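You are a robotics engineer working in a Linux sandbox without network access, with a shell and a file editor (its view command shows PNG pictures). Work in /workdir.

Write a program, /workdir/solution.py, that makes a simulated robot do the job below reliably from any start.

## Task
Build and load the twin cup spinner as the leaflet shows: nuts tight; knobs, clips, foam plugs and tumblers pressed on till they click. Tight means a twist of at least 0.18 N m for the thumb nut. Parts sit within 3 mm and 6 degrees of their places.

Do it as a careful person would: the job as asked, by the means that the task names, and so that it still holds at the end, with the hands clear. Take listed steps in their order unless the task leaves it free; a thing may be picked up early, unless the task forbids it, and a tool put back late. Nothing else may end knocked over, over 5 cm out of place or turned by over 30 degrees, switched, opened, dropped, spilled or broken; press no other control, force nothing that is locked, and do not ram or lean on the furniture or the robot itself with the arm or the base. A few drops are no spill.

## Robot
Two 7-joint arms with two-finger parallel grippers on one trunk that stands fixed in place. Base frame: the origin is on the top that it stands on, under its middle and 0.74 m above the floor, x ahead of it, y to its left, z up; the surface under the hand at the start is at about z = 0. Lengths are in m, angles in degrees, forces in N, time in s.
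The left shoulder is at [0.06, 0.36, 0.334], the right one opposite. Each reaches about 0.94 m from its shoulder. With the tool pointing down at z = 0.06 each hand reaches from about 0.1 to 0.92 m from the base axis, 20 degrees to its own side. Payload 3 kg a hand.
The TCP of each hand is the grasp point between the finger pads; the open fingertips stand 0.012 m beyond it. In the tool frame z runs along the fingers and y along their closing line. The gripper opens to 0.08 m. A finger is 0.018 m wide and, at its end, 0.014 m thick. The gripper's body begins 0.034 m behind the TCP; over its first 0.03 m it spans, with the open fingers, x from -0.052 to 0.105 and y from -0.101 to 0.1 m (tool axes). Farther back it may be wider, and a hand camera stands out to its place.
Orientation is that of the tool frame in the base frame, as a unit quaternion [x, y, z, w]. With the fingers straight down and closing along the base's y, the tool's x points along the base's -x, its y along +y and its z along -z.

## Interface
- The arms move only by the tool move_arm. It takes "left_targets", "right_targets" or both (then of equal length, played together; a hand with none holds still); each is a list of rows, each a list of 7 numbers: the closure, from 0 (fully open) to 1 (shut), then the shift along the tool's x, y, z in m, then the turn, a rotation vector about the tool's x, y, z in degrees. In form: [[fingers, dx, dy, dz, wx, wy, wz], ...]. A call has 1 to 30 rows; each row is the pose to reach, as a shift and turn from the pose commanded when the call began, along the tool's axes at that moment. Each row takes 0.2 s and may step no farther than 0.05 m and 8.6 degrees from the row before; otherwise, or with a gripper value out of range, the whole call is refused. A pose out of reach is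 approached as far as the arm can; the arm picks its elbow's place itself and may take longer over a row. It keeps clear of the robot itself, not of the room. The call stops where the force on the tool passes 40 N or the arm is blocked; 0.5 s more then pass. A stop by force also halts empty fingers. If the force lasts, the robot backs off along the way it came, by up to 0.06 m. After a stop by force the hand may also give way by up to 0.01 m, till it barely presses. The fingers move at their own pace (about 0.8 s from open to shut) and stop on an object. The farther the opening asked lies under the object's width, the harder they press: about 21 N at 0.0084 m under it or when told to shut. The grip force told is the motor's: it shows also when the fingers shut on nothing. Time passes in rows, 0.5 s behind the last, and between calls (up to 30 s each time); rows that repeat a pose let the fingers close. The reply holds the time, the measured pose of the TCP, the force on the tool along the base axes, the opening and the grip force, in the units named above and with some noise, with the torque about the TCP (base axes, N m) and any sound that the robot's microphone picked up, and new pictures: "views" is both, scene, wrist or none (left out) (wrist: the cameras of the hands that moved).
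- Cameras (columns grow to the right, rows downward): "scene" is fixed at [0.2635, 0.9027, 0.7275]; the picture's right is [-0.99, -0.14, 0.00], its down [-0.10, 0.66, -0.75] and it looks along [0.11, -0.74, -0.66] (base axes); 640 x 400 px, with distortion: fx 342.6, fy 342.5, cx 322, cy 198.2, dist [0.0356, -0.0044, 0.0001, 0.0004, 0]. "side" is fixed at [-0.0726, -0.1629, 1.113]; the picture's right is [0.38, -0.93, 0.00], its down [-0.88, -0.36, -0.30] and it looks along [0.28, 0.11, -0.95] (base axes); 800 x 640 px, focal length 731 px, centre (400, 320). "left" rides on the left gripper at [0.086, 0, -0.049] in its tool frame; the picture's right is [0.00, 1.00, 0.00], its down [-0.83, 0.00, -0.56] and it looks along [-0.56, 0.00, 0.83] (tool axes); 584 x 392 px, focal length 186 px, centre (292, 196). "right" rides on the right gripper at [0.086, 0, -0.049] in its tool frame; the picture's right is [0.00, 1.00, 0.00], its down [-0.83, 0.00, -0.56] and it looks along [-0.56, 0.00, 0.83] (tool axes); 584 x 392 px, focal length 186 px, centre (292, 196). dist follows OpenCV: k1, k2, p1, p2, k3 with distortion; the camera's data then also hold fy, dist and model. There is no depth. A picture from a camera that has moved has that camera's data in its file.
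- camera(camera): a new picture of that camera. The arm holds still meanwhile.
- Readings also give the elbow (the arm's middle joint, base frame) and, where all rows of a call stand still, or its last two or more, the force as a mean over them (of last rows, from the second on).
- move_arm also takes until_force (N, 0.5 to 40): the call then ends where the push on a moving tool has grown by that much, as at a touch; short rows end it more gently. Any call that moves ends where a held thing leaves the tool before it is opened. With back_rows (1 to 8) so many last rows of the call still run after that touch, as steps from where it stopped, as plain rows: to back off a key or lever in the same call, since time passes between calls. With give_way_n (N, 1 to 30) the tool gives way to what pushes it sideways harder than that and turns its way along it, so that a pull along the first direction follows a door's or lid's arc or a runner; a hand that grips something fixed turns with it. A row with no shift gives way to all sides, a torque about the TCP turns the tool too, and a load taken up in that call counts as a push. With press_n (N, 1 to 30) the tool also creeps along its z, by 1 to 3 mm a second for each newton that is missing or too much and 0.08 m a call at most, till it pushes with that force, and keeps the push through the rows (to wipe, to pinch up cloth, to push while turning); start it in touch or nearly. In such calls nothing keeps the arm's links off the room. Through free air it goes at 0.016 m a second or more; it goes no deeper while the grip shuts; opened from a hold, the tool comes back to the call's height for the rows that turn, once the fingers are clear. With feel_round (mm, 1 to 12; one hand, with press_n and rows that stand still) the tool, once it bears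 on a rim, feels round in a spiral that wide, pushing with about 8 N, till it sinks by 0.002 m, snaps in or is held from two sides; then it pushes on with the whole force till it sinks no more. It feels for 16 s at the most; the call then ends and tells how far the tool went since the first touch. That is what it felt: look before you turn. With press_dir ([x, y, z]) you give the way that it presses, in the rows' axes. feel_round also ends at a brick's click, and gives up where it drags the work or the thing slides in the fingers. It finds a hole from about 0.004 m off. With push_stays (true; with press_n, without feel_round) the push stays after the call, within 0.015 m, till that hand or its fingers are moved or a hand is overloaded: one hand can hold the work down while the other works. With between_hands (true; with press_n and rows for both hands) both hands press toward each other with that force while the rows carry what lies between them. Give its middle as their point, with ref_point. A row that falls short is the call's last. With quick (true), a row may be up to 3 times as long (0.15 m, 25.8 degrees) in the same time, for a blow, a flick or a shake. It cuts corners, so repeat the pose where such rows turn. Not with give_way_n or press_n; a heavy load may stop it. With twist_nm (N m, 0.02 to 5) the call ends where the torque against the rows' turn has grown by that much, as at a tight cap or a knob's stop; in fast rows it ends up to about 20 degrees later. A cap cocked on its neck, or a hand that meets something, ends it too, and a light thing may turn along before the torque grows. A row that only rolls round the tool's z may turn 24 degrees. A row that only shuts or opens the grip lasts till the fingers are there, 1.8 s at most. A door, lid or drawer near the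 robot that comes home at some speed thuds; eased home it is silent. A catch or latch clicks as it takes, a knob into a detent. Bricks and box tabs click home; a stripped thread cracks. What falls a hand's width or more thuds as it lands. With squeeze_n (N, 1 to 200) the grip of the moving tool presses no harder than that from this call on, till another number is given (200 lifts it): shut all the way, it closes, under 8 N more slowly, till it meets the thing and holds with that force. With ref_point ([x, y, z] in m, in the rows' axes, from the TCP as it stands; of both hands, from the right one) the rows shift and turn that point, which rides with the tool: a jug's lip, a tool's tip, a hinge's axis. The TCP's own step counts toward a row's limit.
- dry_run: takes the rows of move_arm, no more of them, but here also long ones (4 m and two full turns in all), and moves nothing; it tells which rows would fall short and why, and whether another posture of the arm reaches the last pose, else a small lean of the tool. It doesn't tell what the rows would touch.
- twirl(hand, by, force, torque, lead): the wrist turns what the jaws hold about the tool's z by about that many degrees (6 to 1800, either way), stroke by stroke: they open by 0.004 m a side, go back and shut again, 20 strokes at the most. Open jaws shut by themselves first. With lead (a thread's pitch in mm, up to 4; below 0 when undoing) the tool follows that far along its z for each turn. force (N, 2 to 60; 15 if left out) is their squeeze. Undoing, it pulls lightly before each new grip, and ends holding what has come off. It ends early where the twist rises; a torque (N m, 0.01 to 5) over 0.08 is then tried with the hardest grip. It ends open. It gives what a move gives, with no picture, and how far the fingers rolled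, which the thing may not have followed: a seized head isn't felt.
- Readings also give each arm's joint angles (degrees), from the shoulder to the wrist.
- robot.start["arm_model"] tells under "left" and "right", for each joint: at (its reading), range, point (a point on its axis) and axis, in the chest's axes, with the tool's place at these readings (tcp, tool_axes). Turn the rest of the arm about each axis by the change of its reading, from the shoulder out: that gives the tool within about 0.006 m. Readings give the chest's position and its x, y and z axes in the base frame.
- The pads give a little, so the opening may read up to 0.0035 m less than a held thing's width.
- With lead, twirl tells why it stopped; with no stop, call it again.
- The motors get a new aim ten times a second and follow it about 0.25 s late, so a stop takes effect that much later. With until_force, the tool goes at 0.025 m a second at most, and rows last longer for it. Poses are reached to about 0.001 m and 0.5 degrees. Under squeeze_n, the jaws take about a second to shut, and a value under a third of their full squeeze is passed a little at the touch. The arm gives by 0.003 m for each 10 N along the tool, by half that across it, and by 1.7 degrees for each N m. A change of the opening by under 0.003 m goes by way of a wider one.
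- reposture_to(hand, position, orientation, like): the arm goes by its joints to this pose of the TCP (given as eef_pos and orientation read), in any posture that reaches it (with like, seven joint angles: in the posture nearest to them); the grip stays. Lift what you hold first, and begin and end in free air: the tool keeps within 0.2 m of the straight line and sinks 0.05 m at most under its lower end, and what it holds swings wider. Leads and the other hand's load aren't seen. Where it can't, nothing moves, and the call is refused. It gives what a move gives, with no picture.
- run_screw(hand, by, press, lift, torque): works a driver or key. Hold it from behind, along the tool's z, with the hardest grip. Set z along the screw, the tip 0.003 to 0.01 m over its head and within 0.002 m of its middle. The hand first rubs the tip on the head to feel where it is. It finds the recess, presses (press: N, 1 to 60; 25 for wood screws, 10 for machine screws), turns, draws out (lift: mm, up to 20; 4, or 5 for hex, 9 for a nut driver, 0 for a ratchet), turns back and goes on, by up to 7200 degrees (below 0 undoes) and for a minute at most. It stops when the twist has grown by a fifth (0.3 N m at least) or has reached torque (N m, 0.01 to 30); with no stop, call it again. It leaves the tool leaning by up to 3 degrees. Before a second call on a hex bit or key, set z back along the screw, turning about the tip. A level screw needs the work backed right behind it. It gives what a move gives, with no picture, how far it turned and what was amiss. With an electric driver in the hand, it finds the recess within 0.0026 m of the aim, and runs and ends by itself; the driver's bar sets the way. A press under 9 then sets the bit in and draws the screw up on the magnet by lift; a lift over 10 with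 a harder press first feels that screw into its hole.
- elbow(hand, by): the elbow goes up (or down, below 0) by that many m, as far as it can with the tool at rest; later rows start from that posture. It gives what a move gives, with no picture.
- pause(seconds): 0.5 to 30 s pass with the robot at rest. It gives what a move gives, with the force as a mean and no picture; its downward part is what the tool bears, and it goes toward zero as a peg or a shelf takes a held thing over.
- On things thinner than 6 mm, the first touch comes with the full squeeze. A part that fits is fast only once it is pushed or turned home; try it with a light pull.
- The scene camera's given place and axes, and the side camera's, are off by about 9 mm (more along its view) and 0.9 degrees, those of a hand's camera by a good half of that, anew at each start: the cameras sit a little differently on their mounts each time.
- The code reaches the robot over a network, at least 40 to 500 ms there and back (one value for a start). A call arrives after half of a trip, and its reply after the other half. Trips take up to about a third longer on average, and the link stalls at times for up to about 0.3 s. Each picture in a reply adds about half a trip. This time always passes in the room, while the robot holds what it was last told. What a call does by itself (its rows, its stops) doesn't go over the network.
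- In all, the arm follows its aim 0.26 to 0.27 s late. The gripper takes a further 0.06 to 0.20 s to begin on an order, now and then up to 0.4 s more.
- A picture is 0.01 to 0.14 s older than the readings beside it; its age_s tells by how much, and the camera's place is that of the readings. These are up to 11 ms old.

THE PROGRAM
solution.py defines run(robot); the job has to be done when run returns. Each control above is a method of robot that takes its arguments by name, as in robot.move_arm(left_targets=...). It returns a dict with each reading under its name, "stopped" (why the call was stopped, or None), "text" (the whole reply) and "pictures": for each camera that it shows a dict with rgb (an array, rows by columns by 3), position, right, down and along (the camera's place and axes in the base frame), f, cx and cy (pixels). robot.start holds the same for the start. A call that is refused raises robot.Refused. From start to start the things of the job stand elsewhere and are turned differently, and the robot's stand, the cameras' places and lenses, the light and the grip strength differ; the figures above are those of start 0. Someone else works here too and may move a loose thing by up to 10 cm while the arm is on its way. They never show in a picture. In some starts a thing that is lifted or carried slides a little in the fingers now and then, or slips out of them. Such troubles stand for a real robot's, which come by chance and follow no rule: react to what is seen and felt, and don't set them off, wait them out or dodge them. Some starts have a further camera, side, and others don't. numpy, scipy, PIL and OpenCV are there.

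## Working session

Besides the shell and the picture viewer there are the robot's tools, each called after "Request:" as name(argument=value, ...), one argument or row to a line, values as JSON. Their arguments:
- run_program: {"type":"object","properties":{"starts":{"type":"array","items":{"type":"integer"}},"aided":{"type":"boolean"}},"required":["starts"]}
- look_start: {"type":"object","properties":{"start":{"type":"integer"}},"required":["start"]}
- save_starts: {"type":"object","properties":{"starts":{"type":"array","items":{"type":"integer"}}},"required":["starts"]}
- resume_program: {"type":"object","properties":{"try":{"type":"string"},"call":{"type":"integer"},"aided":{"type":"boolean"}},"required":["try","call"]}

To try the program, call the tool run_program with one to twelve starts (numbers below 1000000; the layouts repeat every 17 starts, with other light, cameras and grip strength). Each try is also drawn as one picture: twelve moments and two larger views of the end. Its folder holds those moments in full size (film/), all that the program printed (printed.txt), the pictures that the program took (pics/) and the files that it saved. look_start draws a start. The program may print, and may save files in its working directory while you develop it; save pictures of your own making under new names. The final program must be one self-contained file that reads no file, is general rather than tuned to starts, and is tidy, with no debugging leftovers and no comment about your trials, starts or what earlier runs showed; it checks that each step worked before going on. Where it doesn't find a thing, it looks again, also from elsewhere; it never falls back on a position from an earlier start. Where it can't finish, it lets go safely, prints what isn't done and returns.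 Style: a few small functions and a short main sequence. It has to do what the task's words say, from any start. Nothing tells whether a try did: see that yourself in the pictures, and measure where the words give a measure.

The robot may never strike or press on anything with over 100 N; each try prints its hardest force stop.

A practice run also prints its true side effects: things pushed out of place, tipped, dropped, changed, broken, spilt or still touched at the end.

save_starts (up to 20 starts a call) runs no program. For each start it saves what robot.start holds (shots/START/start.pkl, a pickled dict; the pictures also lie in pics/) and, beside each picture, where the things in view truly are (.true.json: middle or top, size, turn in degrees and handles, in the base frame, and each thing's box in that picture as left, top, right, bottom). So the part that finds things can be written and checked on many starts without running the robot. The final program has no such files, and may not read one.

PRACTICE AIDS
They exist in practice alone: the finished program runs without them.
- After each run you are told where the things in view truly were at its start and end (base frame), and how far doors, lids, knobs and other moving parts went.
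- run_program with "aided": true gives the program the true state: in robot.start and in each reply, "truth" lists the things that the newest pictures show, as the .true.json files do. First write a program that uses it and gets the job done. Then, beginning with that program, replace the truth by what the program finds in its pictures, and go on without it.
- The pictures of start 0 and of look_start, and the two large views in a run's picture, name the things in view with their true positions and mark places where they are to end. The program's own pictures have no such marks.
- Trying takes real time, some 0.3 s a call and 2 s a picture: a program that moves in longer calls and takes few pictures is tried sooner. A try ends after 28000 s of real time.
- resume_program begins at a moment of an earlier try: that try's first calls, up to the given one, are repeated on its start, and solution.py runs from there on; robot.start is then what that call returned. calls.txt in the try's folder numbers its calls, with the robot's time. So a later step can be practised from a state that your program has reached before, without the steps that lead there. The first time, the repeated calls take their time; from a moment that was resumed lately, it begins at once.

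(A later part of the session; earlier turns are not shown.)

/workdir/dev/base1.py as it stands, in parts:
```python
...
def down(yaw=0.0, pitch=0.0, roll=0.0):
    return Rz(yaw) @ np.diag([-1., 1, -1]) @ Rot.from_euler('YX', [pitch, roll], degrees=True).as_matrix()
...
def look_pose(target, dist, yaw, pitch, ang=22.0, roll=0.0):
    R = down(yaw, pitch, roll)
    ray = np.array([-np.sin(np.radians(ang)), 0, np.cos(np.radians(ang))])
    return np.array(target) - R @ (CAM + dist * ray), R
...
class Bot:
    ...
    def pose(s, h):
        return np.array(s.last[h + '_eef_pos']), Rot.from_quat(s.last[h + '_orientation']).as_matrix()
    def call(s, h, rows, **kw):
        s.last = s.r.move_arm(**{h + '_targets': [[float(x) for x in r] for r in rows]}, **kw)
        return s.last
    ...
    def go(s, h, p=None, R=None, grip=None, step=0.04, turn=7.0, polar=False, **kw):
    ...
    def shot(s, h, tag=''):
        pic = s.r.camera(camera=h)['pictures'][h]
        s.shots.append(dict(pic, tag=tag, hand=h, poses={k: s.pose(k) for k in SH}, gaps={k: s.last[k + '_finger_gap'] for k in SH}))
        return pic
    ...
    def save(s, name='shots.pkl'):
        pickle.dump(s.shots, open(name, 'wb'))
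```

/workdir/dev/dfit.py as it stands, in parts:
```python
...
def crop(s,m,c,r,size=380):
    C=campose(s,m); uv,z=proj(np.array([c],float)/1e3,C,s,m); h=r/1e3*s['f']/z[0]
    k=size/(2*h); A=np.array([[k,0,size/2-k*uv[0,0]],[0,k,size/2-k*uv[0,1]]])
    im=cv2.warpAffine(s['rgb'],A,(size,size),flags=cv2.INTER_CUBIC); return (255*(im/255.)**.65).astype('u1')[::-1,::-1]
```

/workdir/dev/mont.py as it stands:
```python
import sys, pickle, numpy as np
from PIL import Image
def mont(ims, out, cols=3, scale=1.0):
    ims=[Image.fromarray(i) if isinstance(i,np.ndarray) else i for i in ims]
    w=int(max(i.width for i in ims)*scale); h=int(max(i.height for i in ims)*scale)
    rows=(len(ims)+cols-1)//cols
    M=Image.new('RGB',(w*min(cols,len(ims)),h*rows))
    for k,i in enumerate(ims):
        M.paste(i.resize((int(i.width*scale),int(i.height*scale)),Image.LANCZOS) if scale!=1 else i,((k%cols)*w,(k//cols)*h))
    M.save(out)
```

Request:
run_program(
  starts=[3],
)

```text
start 3: the program ran to its end; ended at 84 s after 83 calls; force stops 0; side effects: none; picture: runs/006_start3/film.png
truly, at the start (base frame, m): spinner base plate middle [0.371, -0.203, 0.01], turned -98.0 degrees; support bridge middle [0.277, 0.191, 0.021], turned -91.0 degrees; spinner motor middle [0.185, 0.054, 0.048], turned -109.0 degrees; bearing saddle middle [0.45, 0.175, 0.015], turned -90.0 degrees; drip tray middle [0.262, -0.502, 0.008], turned -96.0 degrees; pink collar arm middle [0.478, -0.553, 0.027], turned 159.0 degrees; spinner motor middle [0.329, 0.082, 0.048], turned -91.0 degrees; bearing saddle middle [0.56, 0.145, 0.015], turned -79.0 degrees; drip tray middle [0.356, -0.533, 0.008], turned -94.0 degrees; green collar arm middle [0.532, -0.573, 0.027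], turned -21.0 degrees; speed knob middle [0.422, 0.027, 0.009], turned -87.0 degrees; keeper clip middle [0.478, 0.044, 0.027], turned -84.0 degrees; pink foam plug middle [0.208, -0.621, 0.064], turned -111.0 degrees; black skinny tumbler middle [0.318, -0.725, 0.065], turned -101.0 degrees; speed knob middle [0.413, 0.068, 0.009], turned -106.0 degrees; keeper clip middle [0.475, 0.094, 0.027], turned -84.0 degrees
truly, at the end (base frame, m): spinner base plate middle [0.371, -0.203, 0.01], turned -98.0 degrees; support bridge middle [0.277, 0.191, 0.021], turned -91.0 degrees; spinner motor middle [0.185, 0.054, 0.048], turned -109.0 degrees; bearing saddle middle [0.45, 0.175, 0.015], turned -90.0 degrees; drip tray middle [0.262, -0.502, 0.008], turned -96.0 degrees; pink collar arm middle [0.478, -0.553, 0.027], turned 159.0 degrees; spinner motor middle [0.329, 0.082, 0.048], turned -91.0 degrees; bearing saddle middle [0.56, 0.145, 0.015], turned -79.0 degrees; drip tray middle [0.356, -0.533, 0.008], turned -94.0 degrees; green collar arm middle [0.532, -0.573, 0.027], turned -21.0 degrees; speed knob middle [0.422, 0.027, 0.009], turned -87.0 degrees; keeper clip middle [0.478, 0.044, 0.027], turned -84.0 degrees; pink foam plug middle [0.208, -0.621, 0.064], turned -111.0 degrees; black skinny tumbler middle [0.318, -0.725, 0.065], turned -101.0 degrees; speed knob middle [0.413, 0.068, 0.009], turned -106.0 degrees; keeper clip middle [0.475, 0.094, 0.027], turned -84.0 degrees
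go [-2.7  1.5 -0.5  0.4  0.1 -0.1]
 still [-2.3  1.6  0.   0.2  0.1 -0.1]
 still [-2.3  1.6  0.   0.2  0.1 -0.1]
 still [-2.3  1.6  0.   0.2  0.1 -0.1]
 pause [-2.3  1.6 -0.1  0.2  0.1 -0.1]
 corr [ 0.6 -0.1 -0.7 -0.4 -0.2 -0.1]
 corr [ 0.3 -1.2  0.3  0.2  0.2 -0.1]
 corr [ 0.   0.7  0.  -0.4 -0.2  0.4]
 corr [ 0.9 -1.2  1.1  0.2  0.2 -0.2]
 corr [ 0.2  0.5 -0.1  0.2 -0.4 -0.1]
 corr [ 0.3 -1.1 -1.  -0.3  0.4  0.4]
 still [ 0.4 -1.1 -0.9 -0.3  0.4  0.4]
 still [ 0.4 -1.1 -1.  -0.3  0.4  0.4]
 still [ 0.4 -1.1 -0.9 -0.3  0.4  0.4]
 step [ 0.  -0.9 -0.1 -0.3  0.4  0.4]
 step [ 0.1 -1.2  0.8 -0.3  0.4  0.4]
 step [ 0.2 -1.1  0.3 -0.3  0.4  0.4]
 step [ 0.1 -1.   0.2 -0.3  0.4  0.4]
 step [ 0.  -1.2  0.4 -0.3  0.4  0.4]
 step [ 1.4 -0.7  0.1 -0.3  0.4  0.2]
 x0.3 [ 0.7 -0.3  0.1 -0.3  0.4  0.4]
 x0.3 [-0.3  0.  -0.2 -0.3  0.4  0.4]
 x0.3 [-0.3  0.  -0.1 -0.3  0.4  0.4]
 x0.3 [-0.3  0.  -0.1 -0.3  0.4  0.4]
 x0.3 [-0.3  0.  -0.1 -0.3  0.4  0.4]
 x0.3 [-0.3  0.  -0.1 -0.3  0.4  0.4]
 y0.3 [-1.4  0.5  0.1 -0.3  0.4  0.4]
 y0.3 [-1.3  0.5  0.2 -0.3  0.4  0.4]
 y0.3 [-1.3  0.5  0.2 -0.3  0.4  0.4]
 y0.3 [-0.9  1.5 -0.2 -0.3  0.4  0.4]
 y0.3 [-0.9  1.4 -0.1 -0.3  0.4  0.4]
 y0.3 [-0.9  1.5 -0.1 -0.3  0.4  0.4]
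go [-2.5  4.3  0.1  0.3 -0.1 -0.2]
 still [-2.5  4.6  0.1  0.1 -0.1  0.1]
 still [-2.5  4.6  0.2  0.1 -0.1  0.1]
 still [-2.5  4.6  0.1  0.1 -0.1  0.1]
 pause [-2.5  4.6  0.2  0.1 -0.1  0.1]
 corr [ 1.6 -2.  -0.3 -0.2  0.1 -0. ]
 corr [-0.4 -0.4 -0.3  0.3 -0.1 -0.1]
 corr [ 0.8 -0.9 -0.1 -0.2  0.1 -0. ]
 corr [-0.6 -0.4 -0.2 -0.2  0.1 -0. ]
 corr [ 0.1 -0.6 -0.5  0.3 -0.1 -0.1]
 corr [ 0.5 -0.6  0.8 -0.2  0.1 -0. ]
 still [ 0.3 -0.4  0.5 -0.2  0.1 -0. ]
 still [ 0.3 -0.5  0.6 -0.2  0.1 -0. ]
 still [ 0.3 -0.5  0.6 -0.2  0.1 -0. ]
 step [ 0.9  0.4  1.6 -0.2  0.1 -0. ]
 step [ 0.1  0.4  1.4 -0.2  0.1 -0. ]
 step [ 0.2  0.1  1.2 -0.2  0.1 -0. ]
 step [-0.2  0.9  0.9 -0.2  0.1 -0. ]
 step [-0.1  0.4  1.3 -0.2  0.1 -0. ]
 step [-0.7  0.6  0.7 -0.2  0.1 -0. ]
 x0.3 [-0.6  0.6  0.8 -0.2  0.1 -0. ]
 x0.3 [-0.6  0.6  0.8 -0.2  0.1 -0. ]
 x0.3 [-0.6  0.6  0.8 -0.2  0.1 -0. ]
 x0.3 [-1.6  0.8  0.5 -0.2  0.1 -0. ]
 x0.3 [-1.4  0.8  0.6 -0.2  0.1 -0. ]
 x0.3 [-1.4  1.8  0.6 -0.2  0.1 -0. ]
 y0.3 [-1.4  1.7  0.6 -0.2  0.1 -0. ]
 y0.3 [-1.4  1.8  0.6 -0.2  0.1 -0. ]
 y0.3 [-0.9  2.8  0.7 -0.2  0.1 -0. ]
 y0.3 [-0.   2.4  0.6 -0.2  0.1 -0. ]
 y0.3 [-0.   2.4  1.4 -0.2  0.1 -0. ]
 y0.3 [ 0.3  3.5  1.5 -0.2  0.1 -0. ]
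```

```bash
cd /workdir && cat dev/base1.py > solution.py; cat >> solution.py <<'E'

def run(robot):
    b = Bot(robot); h = 'right'
    p, R = np.array([0.46, -0.36, 0.15]), down(0)
    b.go(h, p, R); b.go(h, p, R)
    log = []
    def rec(tag):
        q, Q = b.pose(h); log.append((tag, np.r_[(q - p) * 1e3, Rot.from_matrix(Q @ R.T).as_rotvec(degrees=True)], b.last[h + '_joint angles'], b.last[h + '_elbow']))
    rec('s')
    for tag, v in (('y', [0, .0002, 0, 0, 0, 0]), ('x', [.0002, 0, 0, 0, 0, 0]), ('z', [0, 0, .0002, 0, 0, 0]), ('wz', [0, 0, 0, 0, 0, .1]), ('wy', [0, 0, 0, 0, .1, 0])):
        for sg, n in ((1, 16), (-1, 16)):
            for i in range(n):
                b.call(h, [[0, *(sg * np.array(v))]]); rec(tag + '+-'[sg < 0])
    for i in range(6):
        d = np.random.default_rng(i).normal(size=3) * 0.005
        b.call(h, [[0, *d, 0, 0, 0], [0] * 7, [0] * 7]); rec('back')
    pickle.dump(log, open('log.pkl', 'wb'))
E
```

```text
(no output)
```

Request:
run_program(
  starts=[3],
)

```text
start 3: the program ran to its end; ended at 134 s after 168 calls; force stops 0; side effects: none; picture: runs/007_start3/film.png
truly, at the start (base frame, m): spinner base plate middle [0.371, -0.203, 0.01], turned -98.0 degrees; support bridge middle [0.277, 0.191, 0.021], turned -91.0 degrees; spinner motor middle [0.185, 0.054, 0.048], turned -109.0 degrees; bearing saddle middle [0.45, 0.175, 0.015], turned -90.0 degrees; drip tray middle [0.262, -0.502, 0.008], turned -96.0 degrees; pink collar arm middle [0.478, -0.553, 0.027], turned 159.0 degrees; spinner motor middle [0.329, 0.082, 0.048], turned -91.0 degrees; bearing saddle middle [0.56, 0.145, 0.015], turned -79.0 degrees; drip tray middle [0.356, -0.533, 0.008], turned -94.0 degrees; green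 collar arm middle [0.532, -0.573, 0.027], turned -21.0 degrees; speed knob middle [0.422, 0.027, 0.009], turned -87.0 degrees; keeper clip middle [0.478, 0.044, 0.027], turned -84.0 degrees; pink foam plug middle [0.208, -0.621, 0.064], turned -111.0 degrees; black skinny tumbler middle [0.318, -0.725, 0.065], turned -101.0 degrees; speed knob middle [0.413, 0.068, 0.009], turned -106.0 degrees; keeper clip middle [0.475, 0.094, 0.027], turned -84.0 degrees
truly, at the end (base frame, m): spinner base plate middle [0.371, -0.203, 0.01], turned -98.0 degrees; support bridge middle [0.277, 0.191, 0.021], turned -91.0 degrees; spinner motor middle [0.185, 0.054, 0.048], turned -109.0 degrees; bearing saddle middle [0.45, 0.175, 0.015], turned -90.0 degrees; drip tray middle [0.262, -0.502, 0.008], turned -96.0 degrees; pink collar arm middle [0.478, -0.553, 0.027], turned 159.0 degrees; spinner motor middle [0.329, 0.082, 0.048], turned -91.0 degrees; bearing saddle middle [0.56, 0.145, 0.015], turned -79.0 degrees; drip tray middle [0.356, -0.533, 0.008], turned -94.0 degrees; green collar arm middle [0.532, -0.573, 0.027], turned -21.0 degrees; speed knob middle [0.422, 0.027, 0.009], turned -87.0 degrees; keeper clip middle [0.478, 0.044, 0.027], turned -84.0 degrees; pink foam plug middle [0.208, -0.621, 0.064], turned -111.0 degrees; black skinny tumbler middle [0.318, -0.725, 0.065], turned -101.0 degrees; speed knob middle [0.413, 0.068, 0.009], turned -106.0 degrees; keeper clip middle [0.475, 0.094, 0.027], turned -84.0 degrees
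```

```bash
cd /workdir && python3 - <<'E'
import pickle,numpy as np
np.set_printoptions(suppress=True,linewidth=200)
L=pickle.load(open('runs/007_start3/log.pkl','rb'))
prev=None
for i,(t,e,q,el) in enumerate(L):
    if prev is None or abs(e-prev).max()>0.21 or t=='back' or q!=pq: print(t,(i-1)%16+1,e.round(1),q)
    prev=e;pq=q
E
cd dev; python3 - <<'E'
from dfit import *
from mont import mont
S=pickle.load(open('/workdir/runs/006_start3/shots.pkl','rb'))
mont([crop(s,[0]*6,(360,-120,280),150,600) for s in S[:6]],'/workdir/v/a.png',3)
E
```

```text
s 16 [-0.3  0.3 -0.1  0.   0.   0. ] [-15.4, -4.8, 16.0, 156.3, 2.8, 28.4, -2.0]
y+ 1 [-0.3  0.2 -0.1  0.   0.   0. ] [-15.4, -4.8, 16.0, 156.2, 2.8, 28.4, -2.0]
y+ 3 [0.6 0.  1.  0.  0.  0. ] [-15.4, -4.8, 15.9, 156.1, 2.8, 28.6, -2.0]
y+ 4 [0.2 1.3 0.1 0.  0.  0. ] [-15.3, -4.8, 16.0, 156.2, 2.7, 28.4, -1.8]
y+ 5 [0.2 1.2 0.1 0.  0.  0. ] [-15.3, -4.8, 16.0, 156.2, 2.8, 28.4, -1.8]
y+ 7 [0.  1.2 1.  0.  0.  0. ] [-15.3, -4.9, 16.0, 156.2, 2.8, 28.6, -1.9]
y+ 8 [0.  1.1 1.9 0.  0.  0. ] [-15.3, -5.1, 16.0, 156.2, 2.9, 28.8, -2.0]
y+ 9 [0.2 1.2 0.7 0.  0.  0. ] [-15.3, -4.9, 16.0, 156.2, 2.8, 28.6, -1.9]
y+ 11 [0.5 2.3 0.8 0.  0.  0. ] [-15.2, -4.9, 16.1, 156.1, 2.8, 28.6, -1.7]
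y+ 13 [-0.3  2.3  2.6  0.   0.   0.1] [-15.2, -5.2, 16.1, 156.2, 3.0, 28.8, -1.9]
y+ 14 [-0.2  2.3  2.6  0.   0.   0. ] [-15.2, -5.2, 16.1, 156.2, 3.0, 28.8, -1.8]
y+ 15 [0.1 3.2 2.1 0.  0.  0. ] [-15.1, -5.1, 16.1, 156.1, 3.0, 28.8, -1.7]
y- 2 [1.2 2.8 2.2 0.  0.  0. ] [-15.2, -5.0, 16.1, 156.0, 2.9, 28.9, -1.7]
y- 3 [0.2 3.1 2.  0.  0.  0.1] [-15.1, -5.1, 16.1, 156.1, 2.9, 28.8, -1.7]
y- 4 [0.4 2.9 1.9 0.  0.  0. ] [-15.2, -5.1, 16.1, 156.1, 2.9, 28.8, -1.7]
y- 7 [0.  1.8 1.8 0.  0.  0. ] [-15.2, -5.1, 16.0, 156.1, 2.9, 28.8, -1.9]
y- 8 [0.  1.9 1.8 0.  0.  0. ] [-15.2, -5.1, 16.0, 156.1, 2.9, 28.8, -1.8]
y- 10 [-0.2  1.4  1.8  0.   0.   0.1] [-15.2, -5.1, 16.0, 156.2, 2.9, 28.8, -1.9]
y- 11 [0.8 0.8 2.  0.  0.  0. ] [-15.3, -5.0, 15.9, 156.0, 2.8, 28.8, -2.0]
y- 14 [0.6 0.9 0.9 0.  0.  0. ] [-15.3, -4.8, 15.9, 156.0, 2.7, 28.6, -1.9]
y- 15 [-0.2  0.9  0.8  0.   0.   0. ] [-15.3, -4.9, 15.9, 156.2, 2.8, 28.5, -1.9]
y- 16 [-0.2  0.9  0.8  0.   0.   0. ] [-15.3, -4.9, 15.9, 156.2, 2.8, 28.6, -1.9]
x+ 2 [-0.6  0.   0.6  0.   0.   0. ] [-15.3, -5.0, 15.9, 156.3, 2.9, 28.5, -2.1]
x+ 3 [-0.6  0.   0.6  0.   0.   0. ] [-15.3, -5.0, 15.9, 156.3, 2.8, 28.5, -2.1]
x+ 6 [-1.4  0.6  0.8  0.   0.   0. ] [-15.3, -5.1, 15.9, 156.5, 2.9, 28.5, -2.1]
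x+ 7 [-1.8 -0.7  0.8  0.   0.   0. ] [-15.3, -5.2, 15.8, 156.5, 3.0, 28.5, -2.2]
x+ 8 [-1.8 -0.7  0.8  0.   0.   0. ] [-15.3, -5.2, 15.8, 156.5, 2.9, 28.5, -2.2]
x+ 10 [-1.7 -0.6  1.8  0.   0.   0. ] [-15.3, -5.3, 15.8, 156.5, 3.0, 28.7, -2.3]
x+ 11 [-2.5 -0.2  1.6  0.   0.   0. ] [-15.2, -5.5, 15.8, 156.7, 3.1, 28.6, -2.3]
x+ 12 [-2.6 -0.2  1.5  0.   0.   0. ] [-15.3, -5.5, 15.8, 156.7, 3.1, 28.7, -2.3]
x+ 13 [-2.5 -0.2  1.5  0.   0.   0. ] [-15.3, -5.5, 15.8, 156.7, 3.1, 28.6, -2.3]
x+ 15 [-3.5  0.1  1.5  0.   0.   0. ] [-15.2, -5.6, 15.8, 156.8, 3.2, 28.6, -2.3]
x- 3 [-2.5 -0.1  1.4  0.   0.   0. ] [-15.2, -5.5, 15.8, 156.6, 3.1, 28.7, -2.3]
x- 4 [-2.5 -0.1  1.5  0.   0.   0. ] [-15.2, -5.5, 15.8, 156.7, 3.1, 28.6, -2.3]
x- 6 [-2.3  0.9  1.7  0.   0.   0. ] [-15.2, -5.4, 15.9, 156.6, 3.1, 28.6, -2.1]
x- 8 [-1.7  0.6  1.3  0.   0.   0. ] [-15.2, -5.3, 15.8, 156.5, 3.0, 28.7, -2.1]
x- 9 [-1.8  0.8  1.5  0.   0.   0. ] [-15.2, -5.3, 15.9, 156.5, 3.0, 28.7, -2.1]
x- 11 [-0.7  0.5  1.6  0.   0.   0. ] [-15.2, -5.2, 15.8, 156.3, 2.9, 28.7, -2.1]
x- 15 [-0.3  0.1  1.3  0.   0.   0. ] [-15.3, -5.0, 15.8, 156.2, 2.9, 28.7, -2.1]
x- 16 [ 0.8 -0.1  1.4  0.   0.   0. ] [-15.3, -4.9, 15.8, 156.1, 2.8, 28.7, -2.0]
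z+ 4 [-0.2  0.3  0.5  0.   0.   0. ] [-15.3, -4.9, 15.8, 156.3, 2.8, 28.5, -2.0]
z+ 5 [ 0.3 -0.9  0.3  0.   0.   0. ] [-15.4, -4.8, 15.7, 156.1, 2.7, 28.5, -2.1]
z+ 6 [0.6 0.2 0.4 0.  0.  0. ] [-15.3, -4.7, 15.8, 156.1, 2.7, 28.5, -1.9]
z+ 7 [0.5 0.2 0.4 0.  0.  0. ] [-15.3, -4.7, 15.8, 156.1, 2.7, 28.5, -2.0]
z+ 10 [ 0.6 -0.2 -0.7  0.   0.   0. ] [-15.3, -4.5, 15.8, 156.1, 2.6, 28.3, -1.9]
z+ 11 [ 0.6 -0.2 -0.6  0.   0.   0. ] [-15.3, -4.6, 15.8, 156.1, 2.6, 28.3, -1.9]
z+ 13 [ 0.8  1.1 -0.7  0.   0.   0. ] [-15.3, -4.5, 15.9, 156.0, 2.6, 28.3, -1.7]
z+ 14 [ 0.8 -0.2 -1.8  0.   0.   0. ] [-15.3, -4.3, 15.8, 156.1, 2.5, 28.1, -1.9]
z+ 15 [ 0.8 -0.2 -1.7  0.   0.   0. ] [-15.3, -4.4, 15.8, 156.1, 2.5, 28.1, -1.8]
z- 3 [-0.3  0.2 -1.9  0.   0.   0. ] [-15.3, -4.5, 15.8, 156.3, 2.6, 28.1, -1.9]
z- 6 [ 0.7 -0.2 -0.9  0.   0.   0. ] [-15.3, -4.5, 15.8, 156.1, 2.6, 28.3, -1.9]
z- 9 [-0.3  0.2  0.4  0.   0.   0. ] [-15.2, -4.9, 15.8, 156.3, 2.8, 28.4, -2.0]
z- 10 [-0.3  0.2  0.3  0.   0.   0. ] [-15.2, -4.8, 15.8, 156.3, 2.8, 28.4, -2.0]
z- 11 [0.6 0.2 1.2 0.  0.  0. ] [-15.2, -4.9, 15.8, 156.1, 2.8, 28.6, -2.0]
z- 13 [-0.5 -0.5  1.   0.   0.   0. ] [-15.2, -5.0, 15.7, 156.3, 2.9, 28.6, -2.2]
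z- 14 [-0.1 -0.2  0.9  0.   0.   0. ] [-15.2, -5.0, 15.7, 156.2, 2.8, 28.6, -2.1]
wz+ 1 [-0.3 -0.3  1.8  0.   0.   0. ] [-15.2, -5.1, 15.7, 156.2, 2.9, 28.8, -2.1]
wz+ 3 [-0.1 -0.4  0.9  0.   0.  -0.5] [-15.3, -4.9, 15.7, 156.2, 2.8, 28.6, -1.5]
wz+ 4 [-0.2 -0.4  0.9  0.   0.  -0.5] [-15.3, -4.9, 15.7, 156.2, 2.8, 28.6, -1.6]
wz+ 5 [ 0.1  0.9  0.7  0.   0.  -0.5] [-15.2, -4.9, 15.8, 156.2, 2.8, 28.6, -1.4]
wz+ 6 [-0.2 -0.1  1.7  0.   0.  -0.5] [-15.2, -5.1, 15.7, 156.2, 2.9, 28.7, -1.6]
wz+ 8 [-0.2 -0.1  0.5  0.   0.  -1. ] [-15.3, -4.9, 15.8, 156.2, 2.8, 28.5, -1.1]
wz+ 9 [-0.1 -0.1  1.5  0.   0.  -1. ] [-15.3, -5.1, 15.8, 156.2, 2.9, 28.7, -1.1]
wz+ 10 [ 0.2  0.9  1.5  0.   0.  -1. ] [-15.2, -5.0, 15.8, 156.1, 2.8, 28.7, -1.0]
wz+ 11 [ 0.2  0.9  1.5  0.   0.  -1. ] [-15.2, -5.0, 15.8, 156.2, 2.9, 28.7, -1.0]
wz+ 12 [ 0.2  0.9  1.5  0.   0.  -1. ] [-15.2, -5.0, 15.8, 156.1, 2.9, 28.7, -1.0]
wz+ 13 [ 0.2  0.9  1.5  0.   0.  -1.5] [-15.2, -5.0, 15.9, 156.2, 2.9, 28.7, -0.5]
wz+ 15 [ 0.6  0.2  1.6  0.   0.  -1.5] [-15.3, -5.0, 15.8, 156.1, 2.8, 28.7, -0.6]
wz+ 16 [ 0.6  0.3  1.7  0.   0.  -1.5] [-15.3, -5.0, 15.8, 156.1, 2.8, 28.7, -0.5]
wz- 2 [ 0.9  1.1  0.5  0.   0.  -1.5] [-15.2, -4.7, 15.9, 156.0, 2.7, 28.5, -0.3]
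wz- 3 [-0.7  0.8  1.7  0.   0.  -1.5] [-15.2, -5.1, 15.8, 156.3, 2.9, 28.7, -0.6]
wz- 4 [-0.7  0.8  1.7  0.   0.  -1.5] [-15.2, -5.1, 15.8, 156.3, 2.9, 28.7, -0.5]
wz- 5 [-0.7  0.8  1.7  0.   0.  -1. ] [-15.2, -5.1, 15.8, 156.3, 2.9, 28.7, -1.0]
wz- 10 [-0.7  0.8  1.6  0.   0.  -0.5] [-15.1, -5.1, 15.7, 156.3, 2.9, 28.7, -1.5]
wz- 11 [-0.1 -0.2  1.3  0.   0.  -0.5] [-15.2, -5.0, 15.7, 156.2, 2.9, 28.7, -1.6]
wz- 12 [-0.2  0.2  1.4  0.   0.  -0.5] [-15.2, -5.0, 15.7, 156.2, 2.8, 28.7, -1.6]
wz- 15 [ 0.5 -1.3  1.3  0.   0.   0.1] [-15.2, -4.9, 15.5, 156.1, 2.8, 28.7, -2.2]
wy+ 2 [-0.1  0.1  1.2  0.   0.   0. ] [-15.1, -5.0, 15.6, 156.2, 2.8, 28.7, -2.0]
wy+ 4 [-0.4 -0.9  1.1  0.2  0.5  0. ] [-15.2, -4.9, 15.5, 155.9, 3.0, 29.4, -2.4]
wy+ 5 [-0.3 -0.8  1.1  0.2  0.5  0. ] [-15.2, -4.9, 15.5, 155.9, 3.0, 29.3, -2.4]
wy+ 7 [0.  0.2 1.3 0.2 0.5 0. ] [-15.1, -4.9, 15.6, 155.9, 3.0, 29.3, -2.2]
wy+ 8 [0.  0.1 1.2 0.2 0.5 0. ] [-15.1, -4.9, 15.6, 155.9, 3.0, 29.3, -2.3]
wy+ 9 [ 0.6 -0.1  0.   0.   0.9  0. ] [-15.2, -4.5, 15.6, 155.5, 2.4, 29.7, -1.7]
wy+ 10 [ 0.7 -0.1  1.3  0.   0.8  0. ] [-15.2, -4.7, 15.6, 155.5, 2.5, 29.8, -1.8]
wy+ 12 [ 0.9 -0.1  1.3  0.1  1.3  0. ] [-15.2, -4.5, 15.5, 155.2, 2.7, 30.5, -2.0]
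wy+ 13 [1.  0.9 1.2 0.1 1.3 0. ] [-15.1, -4.5, 15.6, 155.1, 2.6, 30.5, -1.8]
wy+ 14 [-0.3  0.3  2.1  0.1  1.3  0. ] [-15.1, -4.8, 15.6, 155.4, 2.8, 30.6, -2.1]
wy+ 15 [-0.3  0.3  0.9  0.1  1.3  0. ] [-15.1, -4.6, 15.6, 155.4, 2.7, 30.4, -2.0]
wy- 3 [0.  1.3 2.2 0.1 1.3 0. ] [-15.0, -4.8, 15.6, 155.3, 2.8, 30.6, -1.9]
wy- 5 [-0.4  0.1  1.   0.1  1.3  0. ] [-15.1, -4.6, 15.5, 155.4, 2.7, 30.4, -2.0]
wy- 6 [-0.7  0.3  0.9  0.   0.9  0. ] [-15.1, -4.8, 15.6, 155.7, 2.6, 29.8, -1.8]
wy- 7 [ 0.5 -0.1  2.1  0.   0.8  0. ] [-15.1, -4.8, 15.6, 155.5, 2.6, 29.9, -1.8]
wy- 10 [-0.5  0.4  0.8  0.   0.8  0. ] [-15.1, -4.8, 15.6, 155.7, 2.6, 29.7, -1.8]
wy- 11 [-0.5  0.2  1.8  0.   0.8  0. ] [-15.1, -4.9, 15.6, 155.7, 2.6, 29.9, -1.8]
wy- 12 [-0.6  0.3  1.8 -0.2  0.2  0. ] [-15.1, -5.1, 15.6, 156.1, 2.4, 29.2, -1.6]
wy- 13 [-0.6  0.3  1.9 -0.2  0.2  0. ] [-15.1, -5.1, 15.6, 156.1, 2.5, 29.2, -1.6]
wy- 14 [ 0.3  0.   1.9 -0.2  0.2  0. ] [-15.1, -4.9, 15.6, 155.9, 2.4, 29.3, -1.6]
wy- 15 [ 0.3  0.1  1.8 -0.2  0.2  0. ] [-15.1, -4.9, 15.6, 155.9, 2.4, 29.2, -1.6]
back 1 [-0.4 -0.1  2.  -0.2  0.2  0. ] [-15.1, -5.1, 15.6, 156.0, 2.4, 29.3, -1.7]
back 2 [ 0.2  0.4  2.  -0.2  0.2  0. ] [-15.0, -5.0, 15.6, 155.9, 2.4, 29.3, -1.6]
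back 3 [ 0.2  0.4  2.9 -0.2  0.2  0. ] [-15.0, -5.2, 15.6, 155.9, 2.5, 29.5, -1.6]
back 4 [-1.   0.3  0.8 -0.1  0.2  0. ] [-14.9, -5.0, 15.5, 156.2, 2.6, 28.8, -1.7]
back 5 [-1.2  0.1  0.6 -0.1  0.2  0. ] [-14.9, -5.0, 15.4, 156.3, 2.6, 28.7, -1.8]
back 6 [ 0.3  0.8  1.8 -0.1  0.2  0. ] [-14.8, -5.0, 15.4, 156.0, 2.5, 29.0, -1.6]
```

View /workdir/v/a.png

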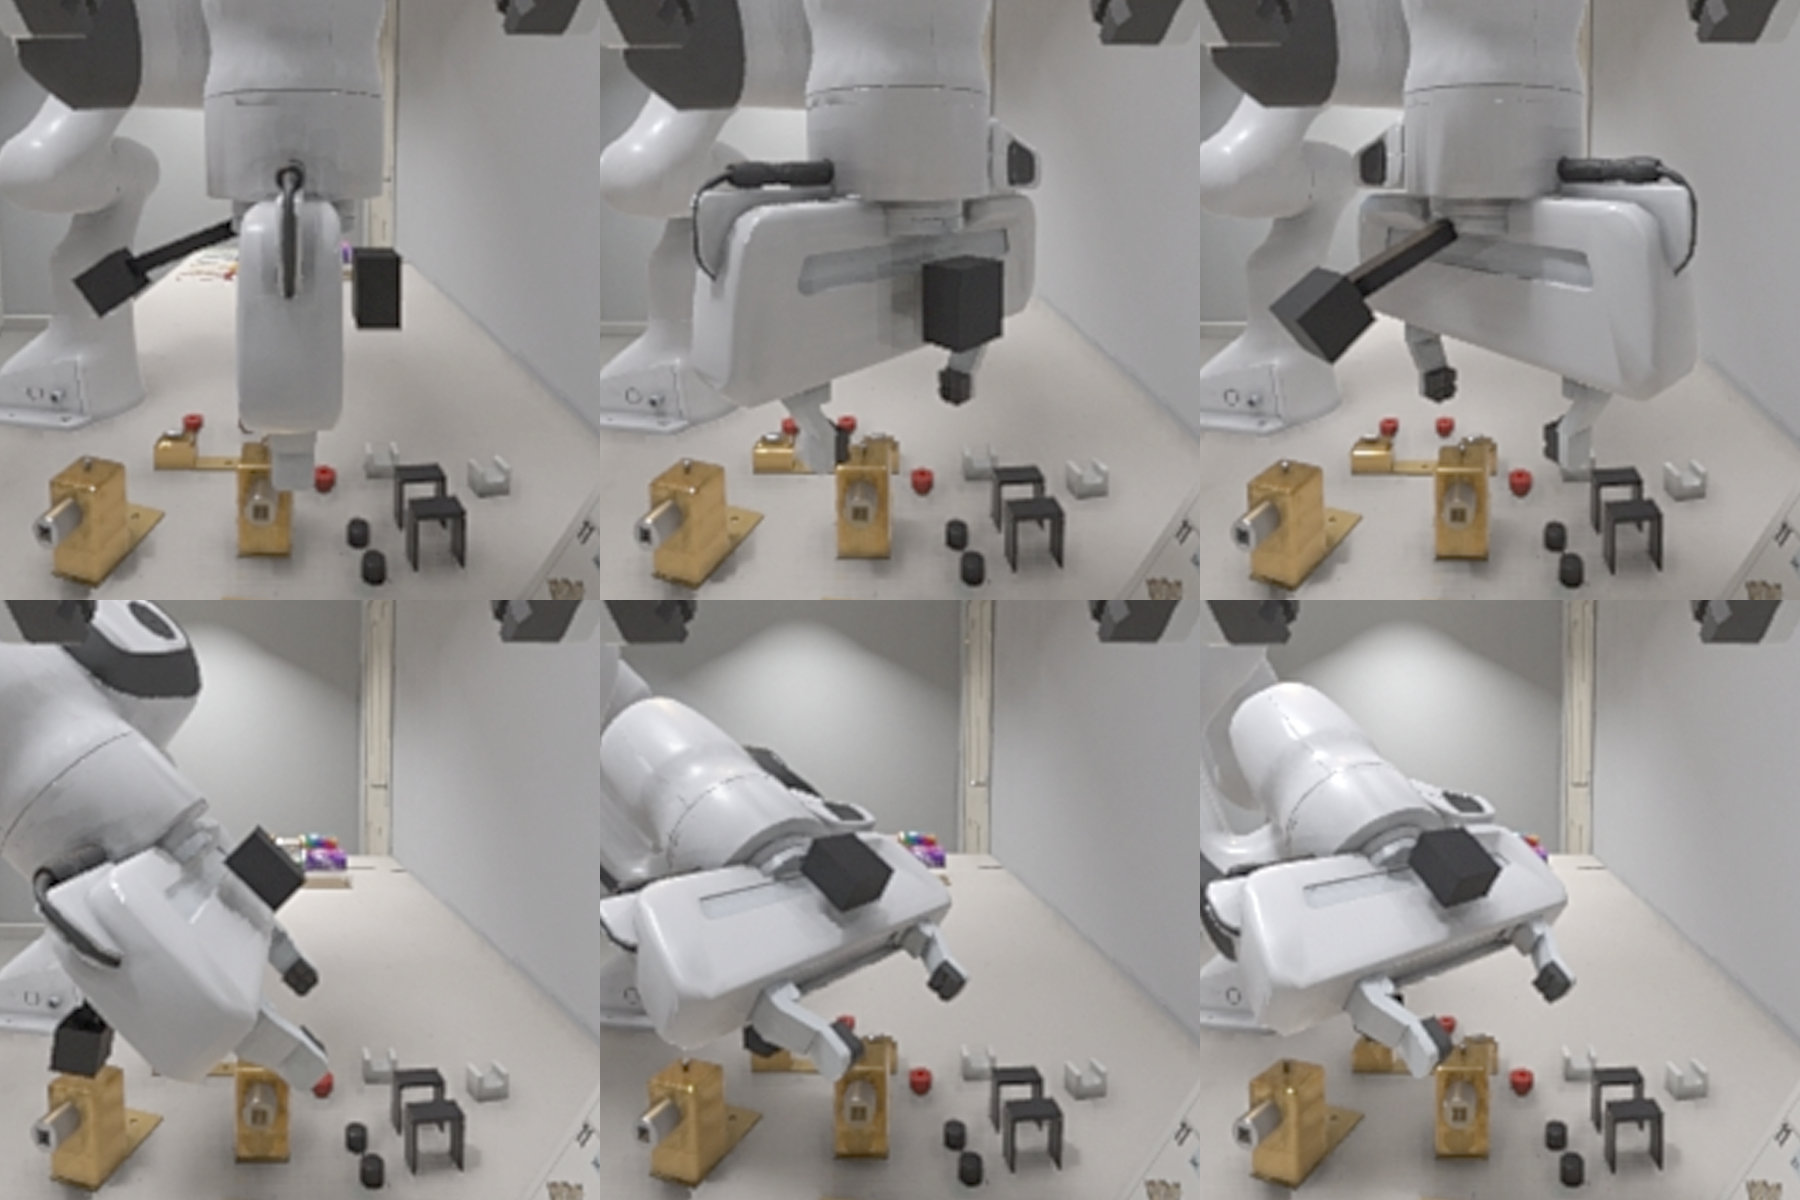

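```bash
cd /workdir
cat dev/base1.py > solution.py; cat >> solution.py <<'E'

def run(robot):
    b = Bot(robot); h = 'right'
    p, R = np.array([0.40, -0.40, 0.15]), down(0)
    b.go(h, p, R); b.go(h, p, R)
    def e(): return ((b.pose(h)[0] - p) * 1e3).round(1)
    for i in range(10):
        b.call(h, [[0, 0, 0, -0.005, 0, 0, 0], [0, 0, 0, 0, 0, 0, 0]]); a = e()
        b.call(h, [[0] * 7] * 2); c = e()
        b.call(h, [[0] * 7] * 2, press_n=3); d = e()
        b.call(h, [[0] * 7] * 2, press_n=3); f = e()
        if i == 0: print(b.last['text'])
        b.call(h, [[0, 0, 0, (f[2] - a[2]) / 1e3, 0, 0, 0]]); g = e()
        print(a, c, d, f, g)
    print('tiny')
    for i in range(8):
        b.call(h, [[0, 0, 0, 0.00001, 0, 0, 0]]); print(e(), end=' ')
    print('small rows')
    for i in range(8):
        b.call(h, [[0, 0, 0, 0.0005 * k, 0, 0, 0] for k in range(1, 7)], until_force=3); print(e(), end=' ')
    print('grip rows')
    for i in range(8):
        b.call(h, [[0.5 * (i % 2), 0, 0, 0, 0, 0, 0]]); print(e(), end=' ')
    print('roll rows')
    for i in range(8):
        b.call(h, [[0, 0, 0, 0, 0, 0, 10 * (-1) ** i]]); print(e(), end=' ')
    print(robot.dry_run(right_targets=[[0, 0, 0, 0, 0, 0, 150], [0, -0.6, 0, 0, 0, 0, 0]]))
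    print([m for m in dir(robot) if not m.startswith('_')])
E
```

```text
(no output)
```

Request:
run_program(
  starts=[3],
)

```text
start 3: the program ran to its end; ended at 86 s after 85 calls; force stops 0; side effects: none; picture: runs/008_start3/film.png
truly, at the start (base frame, m): spinner base plate middle [0.371, -0.203, 0.01], turned -98.0 degrees; support bridge middle [0.277, 0.191, 0.021], turned -91.0 degrees; spinner motor middle [0.185, 0.054, 0.048], turned -109.0 degrees; bearing saddle middle [0.45, 0.175, 0.015], turned -90.0 degrees; drip tray middle [0.262, -0.502, 0.008], turned -96.0 degrees; pink collar arm middle [0.478, -0.553, 0.027], turned 159.0 degrees; spinner motor middle [0.329, 0.082, 0.048], turned -91.0 degrees; bearing saddle middle [0.56, 0.145, 0.015], turned -79.0 degrees; drip tray middle [0.356, -0.533, 0.008], turned -94.0 degrees; green collar arm middle [0.532, -0.573, 0.027], turned -21.0 degrees; speed knob middle [0.422, 0.027, 0.009], turned -87.0 degrees; keeper clip middle [0.478, 0.044, 0.027], turned -84.0 degrees; pink foam plug middle [0.208, -0.621, 0.064], turned -111.0 degrees; black skinny tumbler middle [0.318, -0.725, 0.065], turned -101.0 degrees; speed knob middle [0.413, 0.068, 0.009], turned -106.0 degrees; keeper clip middle [0.475, 0.094, 0.027], turned -84.0 degrees
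truly, at the end (base frame, m): spinner base plate middle [0.371, -0.203, 0.01], turned -98.0 degrees; support bridge middle [0.277, 0.191, 0.021], turned -91.0 degrees; spinner motor middle [0.185, 0.054, 0.048], turned -109.0 degrees; bearing saddle middle [0.45, 0.175, 0.015], turned -90.0 degrees; drip tray middle [0.262, -0.502, 0.008], turned -96.0 degrees; pink collar arm middle [0.478, -0.553, 0.027], turned 159.0 degrees; spinner motor middle [0.329, 0.082, 0.048], turned -91.0 degrees; bearing saddle middle [0.56, 0.145, 0.015], turned -79.0 degrees; drip tray middle [0.356, -0.533, 0.008], turned -94.0 degrees; green collar arm middle [0.532, -0.573, 0.027], turned -21.0 degrees; speed knob middle [0.422, 0.027, 0.009], turned -87.0 degrees; keeper clip middle [0.478, 0.044, 0.027], turned -84.0 degrees; pink foam plug middle [0.208, -0.621, 0.064], turned -111.0 degrees; black skinny tumbler middle [0.318, -0.725, 0.065], turned -101.0 degrees; speed knob middle [0.413, 0.068, 0.009], turned -106.0 degrees; keeper clip middle [0.475, 0.094, 0.027], turned -84.0 degrees
que: [-0.03, 0.02, 0.0]
left_finger_gap: 0.0802
left_grasp_force: 0.0
left_joint angles: [14.2, 20.4, 36.5, 96.7, -13.0, 67.1, 54.1]
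left_elbow: [0.2171, 0.2714, 0.6055]
right_eef_pos: [0.4021, -0.3984, 0.1472]
right_orientation: [0.0, 1.0, 0.0, 0.0]
right_force: [0.9, -0.4, 0.1]
right_mean force: [-0.31, -0.05, -0.07]
right_torque: [-0.01, -0.04, 0.01]
right_finger_gap: 0.0801
right_grasp_force: 0.2
right_joint angles: [-16.4, -13.0, 11.4, 166.1, 5.7, 26.7, -10.4]
right_elbow: [0.073, -0.3472, 0.6601]
right joints allow a turn about the tool's z of: [170.0, -210.0]
chest position: [0.0001, 0.0002, 0.3339]
chest axes: [[1.0, 0.0, 0.0], [0.0, 1.0, 0.0], [0.0, 0.0, 1.0]]
[1.8 1.6 0.7] [1.8 1.5 1.5] [ 2.   1.5 -0.5] [ 2.1  1.6 -2.8] [1.9 1.4 0.5]
[2.2 2.4 0.1] [2.2 2.4 0.1] [ 2.4  2.7 -2.3] [ 2.3  2.5 -4.7] [ 2.2  2.5 -0.3]
[2.  1.9 1.3] [2.1 2.  1.4] [ 2.   2.1 -0.9] [ 2.3  2.1 -3.3] [2.3 2.1 0.3]
[1.4 1.3 0.8] [1.4 1.3 0.8] [ 1.7  1.5 -1.7] [ 1.7  1.6 -3. ] [1.6 1.3 0.9]
[1.5 1.4 1.4] [1.4 1.4 1.1] [ 1.6  1.5 -1.3] [ 1.5  1.6 -3.4] [1.2 1.6 1.4]
[0.3 1.8 1.8] [0.5 1.7 2. ] [ 0.5  1.8 -0.3] [ 0.6  1.8 -2.6] [1.5 1.7 1.8]
[-0.7  1.   2.2] [-0.4  1.   2.5] [-0.1  1.1 -0.1] [-0.1  1.3 -2.1] [-1.2  1.8  3.1]
[-0.3  1.1  2.2] [-0.2  1.1  2.4] [ 0.   1.1 -0.1] [ 0.   1.3 -1.9] [0.1 2.  2. ]
[0.  1.3 3.3] [0.  1.3 3.4] [-0.2  1.2  1.2] [ 0.   1.2 -0.8] [0.7 1.1 3.2]
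[0.2 1.2 4.5] [0.2 1.2 4.6] [0.1 1.3 2.1] [0.1 1.3 0.2] [0.  1.5 4. ]
tiny
[-0.1  1.5  3.8] [-0.1  1.5  3.9] [-0.1  1.5  3.9] [-0.1  1.5  3.9] [-0.1  1.5  3.9] [-0.1  1.5  3.9] [-0.1  1.5  3.9] [-0.1  1.5  3.9] small rows
[0.  0.7 1.4] [-0.1  0.7 -1.9] [ 0.1  1.1 -5.9] [-0.1  1.3 -8. ] [ -0.1   0.5 -11.1] [  0.2   1.7 -13.4] [ -0.7   1.9 -16.7] [ -0.9   1.  -20.2] grip rows
[ -0.9   1.  -20.1] [ -0.9   1.  -20.1] [ -0.9   1.  -20.1] [ -0.9   1.  -20.2] [ -0.9   1.  -20.2] [ -0.9   1.  -20.3] [ -1.    1.1 -20.3] [ -1.    1.1 -20.4] roll rows
[ -0.9   1.5 -20.4] [ -0.5   2.  -19.5] [ -0.8   1.7 -19.8] [ -0.7   2.5 -19.8] [ -0.4   1.2 -19.7] [  0.2   2.2 -19.8] [ -0.2   1.5 -19.1] [ -0.3   1.6 -19.4] {'stopped': None, 'text': 'right hand would fall short: row 2 (row 2: joint 1 at its end (1 is at the shoulder); short by 0.138 m and 34.0 degrees; no clear posture reaches the last pose from here)', 'right hand would fall short': 'row 2 (row 2: joint 1 at its end (1 is at the shoulder); short by 0.138 m and 34.0 degrees; no clear posture reaches the last pose from here)', 'pictures': {}}
['Refused', 'start']
```

```bash
cd /workdir
cat dev/base1.py > solution.py; cat >> solution.py <<'E'

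def run(robot):
    b = Bot(robot)
    def view(h, tag, target, dist, yaw, pitch, ang=22., roll=0., zmin=0.06):
        p, R = look_pose(target, dist, yaw, pitch, ang, roll)
        p[2] = max(p[2], zmin)
        b.go(h, p, R, hold=1); b.shot(h, tag)
    b.go('right', [0.35, -0.6, 0.33], down(0))
    b.go('left', [0.40, -0.1, 0.3], down(0))
    for z, x in ((0.2, 0.545), (0.135, 0.495), (0.075, 0.45)):
        for y in (-0.05, -0.15, -0.25, -0.33):
            b.go('left', [x, y, z], down(0, -8), hold=1); b.shot('left', 'leaf')
    b.go('left', [0.4, -0.1, 0.3], down(0)); b.go('left', [0.4, 0.3, 0.3], down(0))
    h = 'right'; b.go(h, [0.42, -0.3, 0.33], down(0))
    c = np.array([0.371, -0.203, 0.005])
    for yaw, pitch, d in ((0, 10, .26), (90, 10, .26), (-45, 10, .26), (45, -10, .26), (0, 20, .15), (90, -10, .16), (45, 30, .16)):
        view(h, 'plate', c, d, yaw, pitch, zmin=0.09)
    b.go(h, [0.42, -0.4, 0.2], down(0))
    for yaw, pitch in ((45, 0), (0, 0), (-45, 0), (-90, 0), (-90, -35)):
        view(h, 'arm', [0.495, -0.53, 0.03], 0.14, yaw, pitch, zmin=0.09 if pitch == 0 else 0.06)
    b.go(h, [0.4, -0.48, 0.2], down(0))
    for yaw in (0, -45, -90):
        view(h, 'tray', [0.356, -0.533, 0.01], 0.16, yaw, 0, zmin=0.15)
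    b.go(h, [0.4, -0.55, 0.22], down(-90))
    for yaw, pitch in ((-90, -30), (-90, 0), (-45, -20), (-20, 0)):
        view(h, 'plug', [0.3, -0.67, 0.08], 0.2, yaw, pitch, zmin=0.16)
    b.save()
E
```

```text
(no output)
```

Request:
run_program(
  starts=[3],
)

```text
start 3: the program ran to its end; ended at 86 s after 70 calls; force stops 0; side effects: none; picture: runs/009_start3/film.png
truly, at the start (base frame, m): spinner base plate middle [0.371, -0.203, 0.01], turned -98.0 degrees; support bridge middle [0.277, 0.191, 0.021], turned -91.0 degrees; spinner motor middle [0.185, 0.054, 0.048], turned -109.0 degrees; bearing saddle middle [0.45, 0.175, 0.015], turned -90.0 degrees; drip tray middle [0.262, -0.502, 0.008], turned -96.0 degrees; pink collar arm middle [0.478, -0.553, 0.027], turned 159.0 degrees; spinner motor middle [0.329, 0.082, 0.048], turned -91.0 degrees; bearing saddle middle [0.56, 0.145, 0.015], turned -79.0 degrees; drip tray middle [0.356, -0.533, 0.008], turned -94.0 degrees; green collar arm middle [0.532, -0.573, 0.027], turned -21.0 degrees; speed knob middle [0.422, 0.027, 0.009], turned -87.0 degrees; keeper clip middle [0.478, 0.044, 0.027], turned -84.0 degrees; pink foam plug middle [0.208, -0.621, 0.064], turned -111.0 degrees; black skinny tumbler middle [0.318, -0.725, 0.065], turned -101.0 degrees; speed knob middle [0.413, 0.068, 0.009], turned -106.0 degrees; keeper clip middle [0.475, 0.094, 0.027], turned -84.0 degrees
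truly, at the end (base frame, m): spinner base plate middle [0.371, -0.203, 0.01], turned -98.0 degrees; support bridge middle [0.277, 0.191, 0.021], turned -91.0 degrees; spinner motor middle [0.185, 0.054, 0.048], turned -109.0 degrees; bearing saddle middle [0.45, 0.175, 0.015], turned -90.0 degrees; drip tray middle [0.262, -0.502, 0.008], turned -96.0 degrees; pink collar arm middle [0.478, -0.553, 0.027], turned 159.0 degrees; spinner motor middle [0.329, 0.082, 0.048], turned -91.0 degrees; bearing saddle middle [0.56, 0.145, 0.015], turned -79.0 degrees; drip tray middle [0.356, -0.533, 0.008], turned -94.0 degrees; green collar arm middle [0.532, -0.573, 0.027], turned -21.0 degrees; speed knob middle [0.422, 0.027, 0.009], turned -87.0 degrees; keeper clip middle [0.478, 0.044, 0.027], turned -84.0 degrees; pink foam plug middle [0.208, -0.621, 0.064], turned -111.0 degrees; black skinny tumbler middle [0.318, -0.725, 0.065], turned -101.0 degrees; speed knob middle [0.413, 0.068, 0.009], turned -106.0 degrees; keeper clip middle [0.475, 0.094, 0.027], turned -84.0 degrees
```

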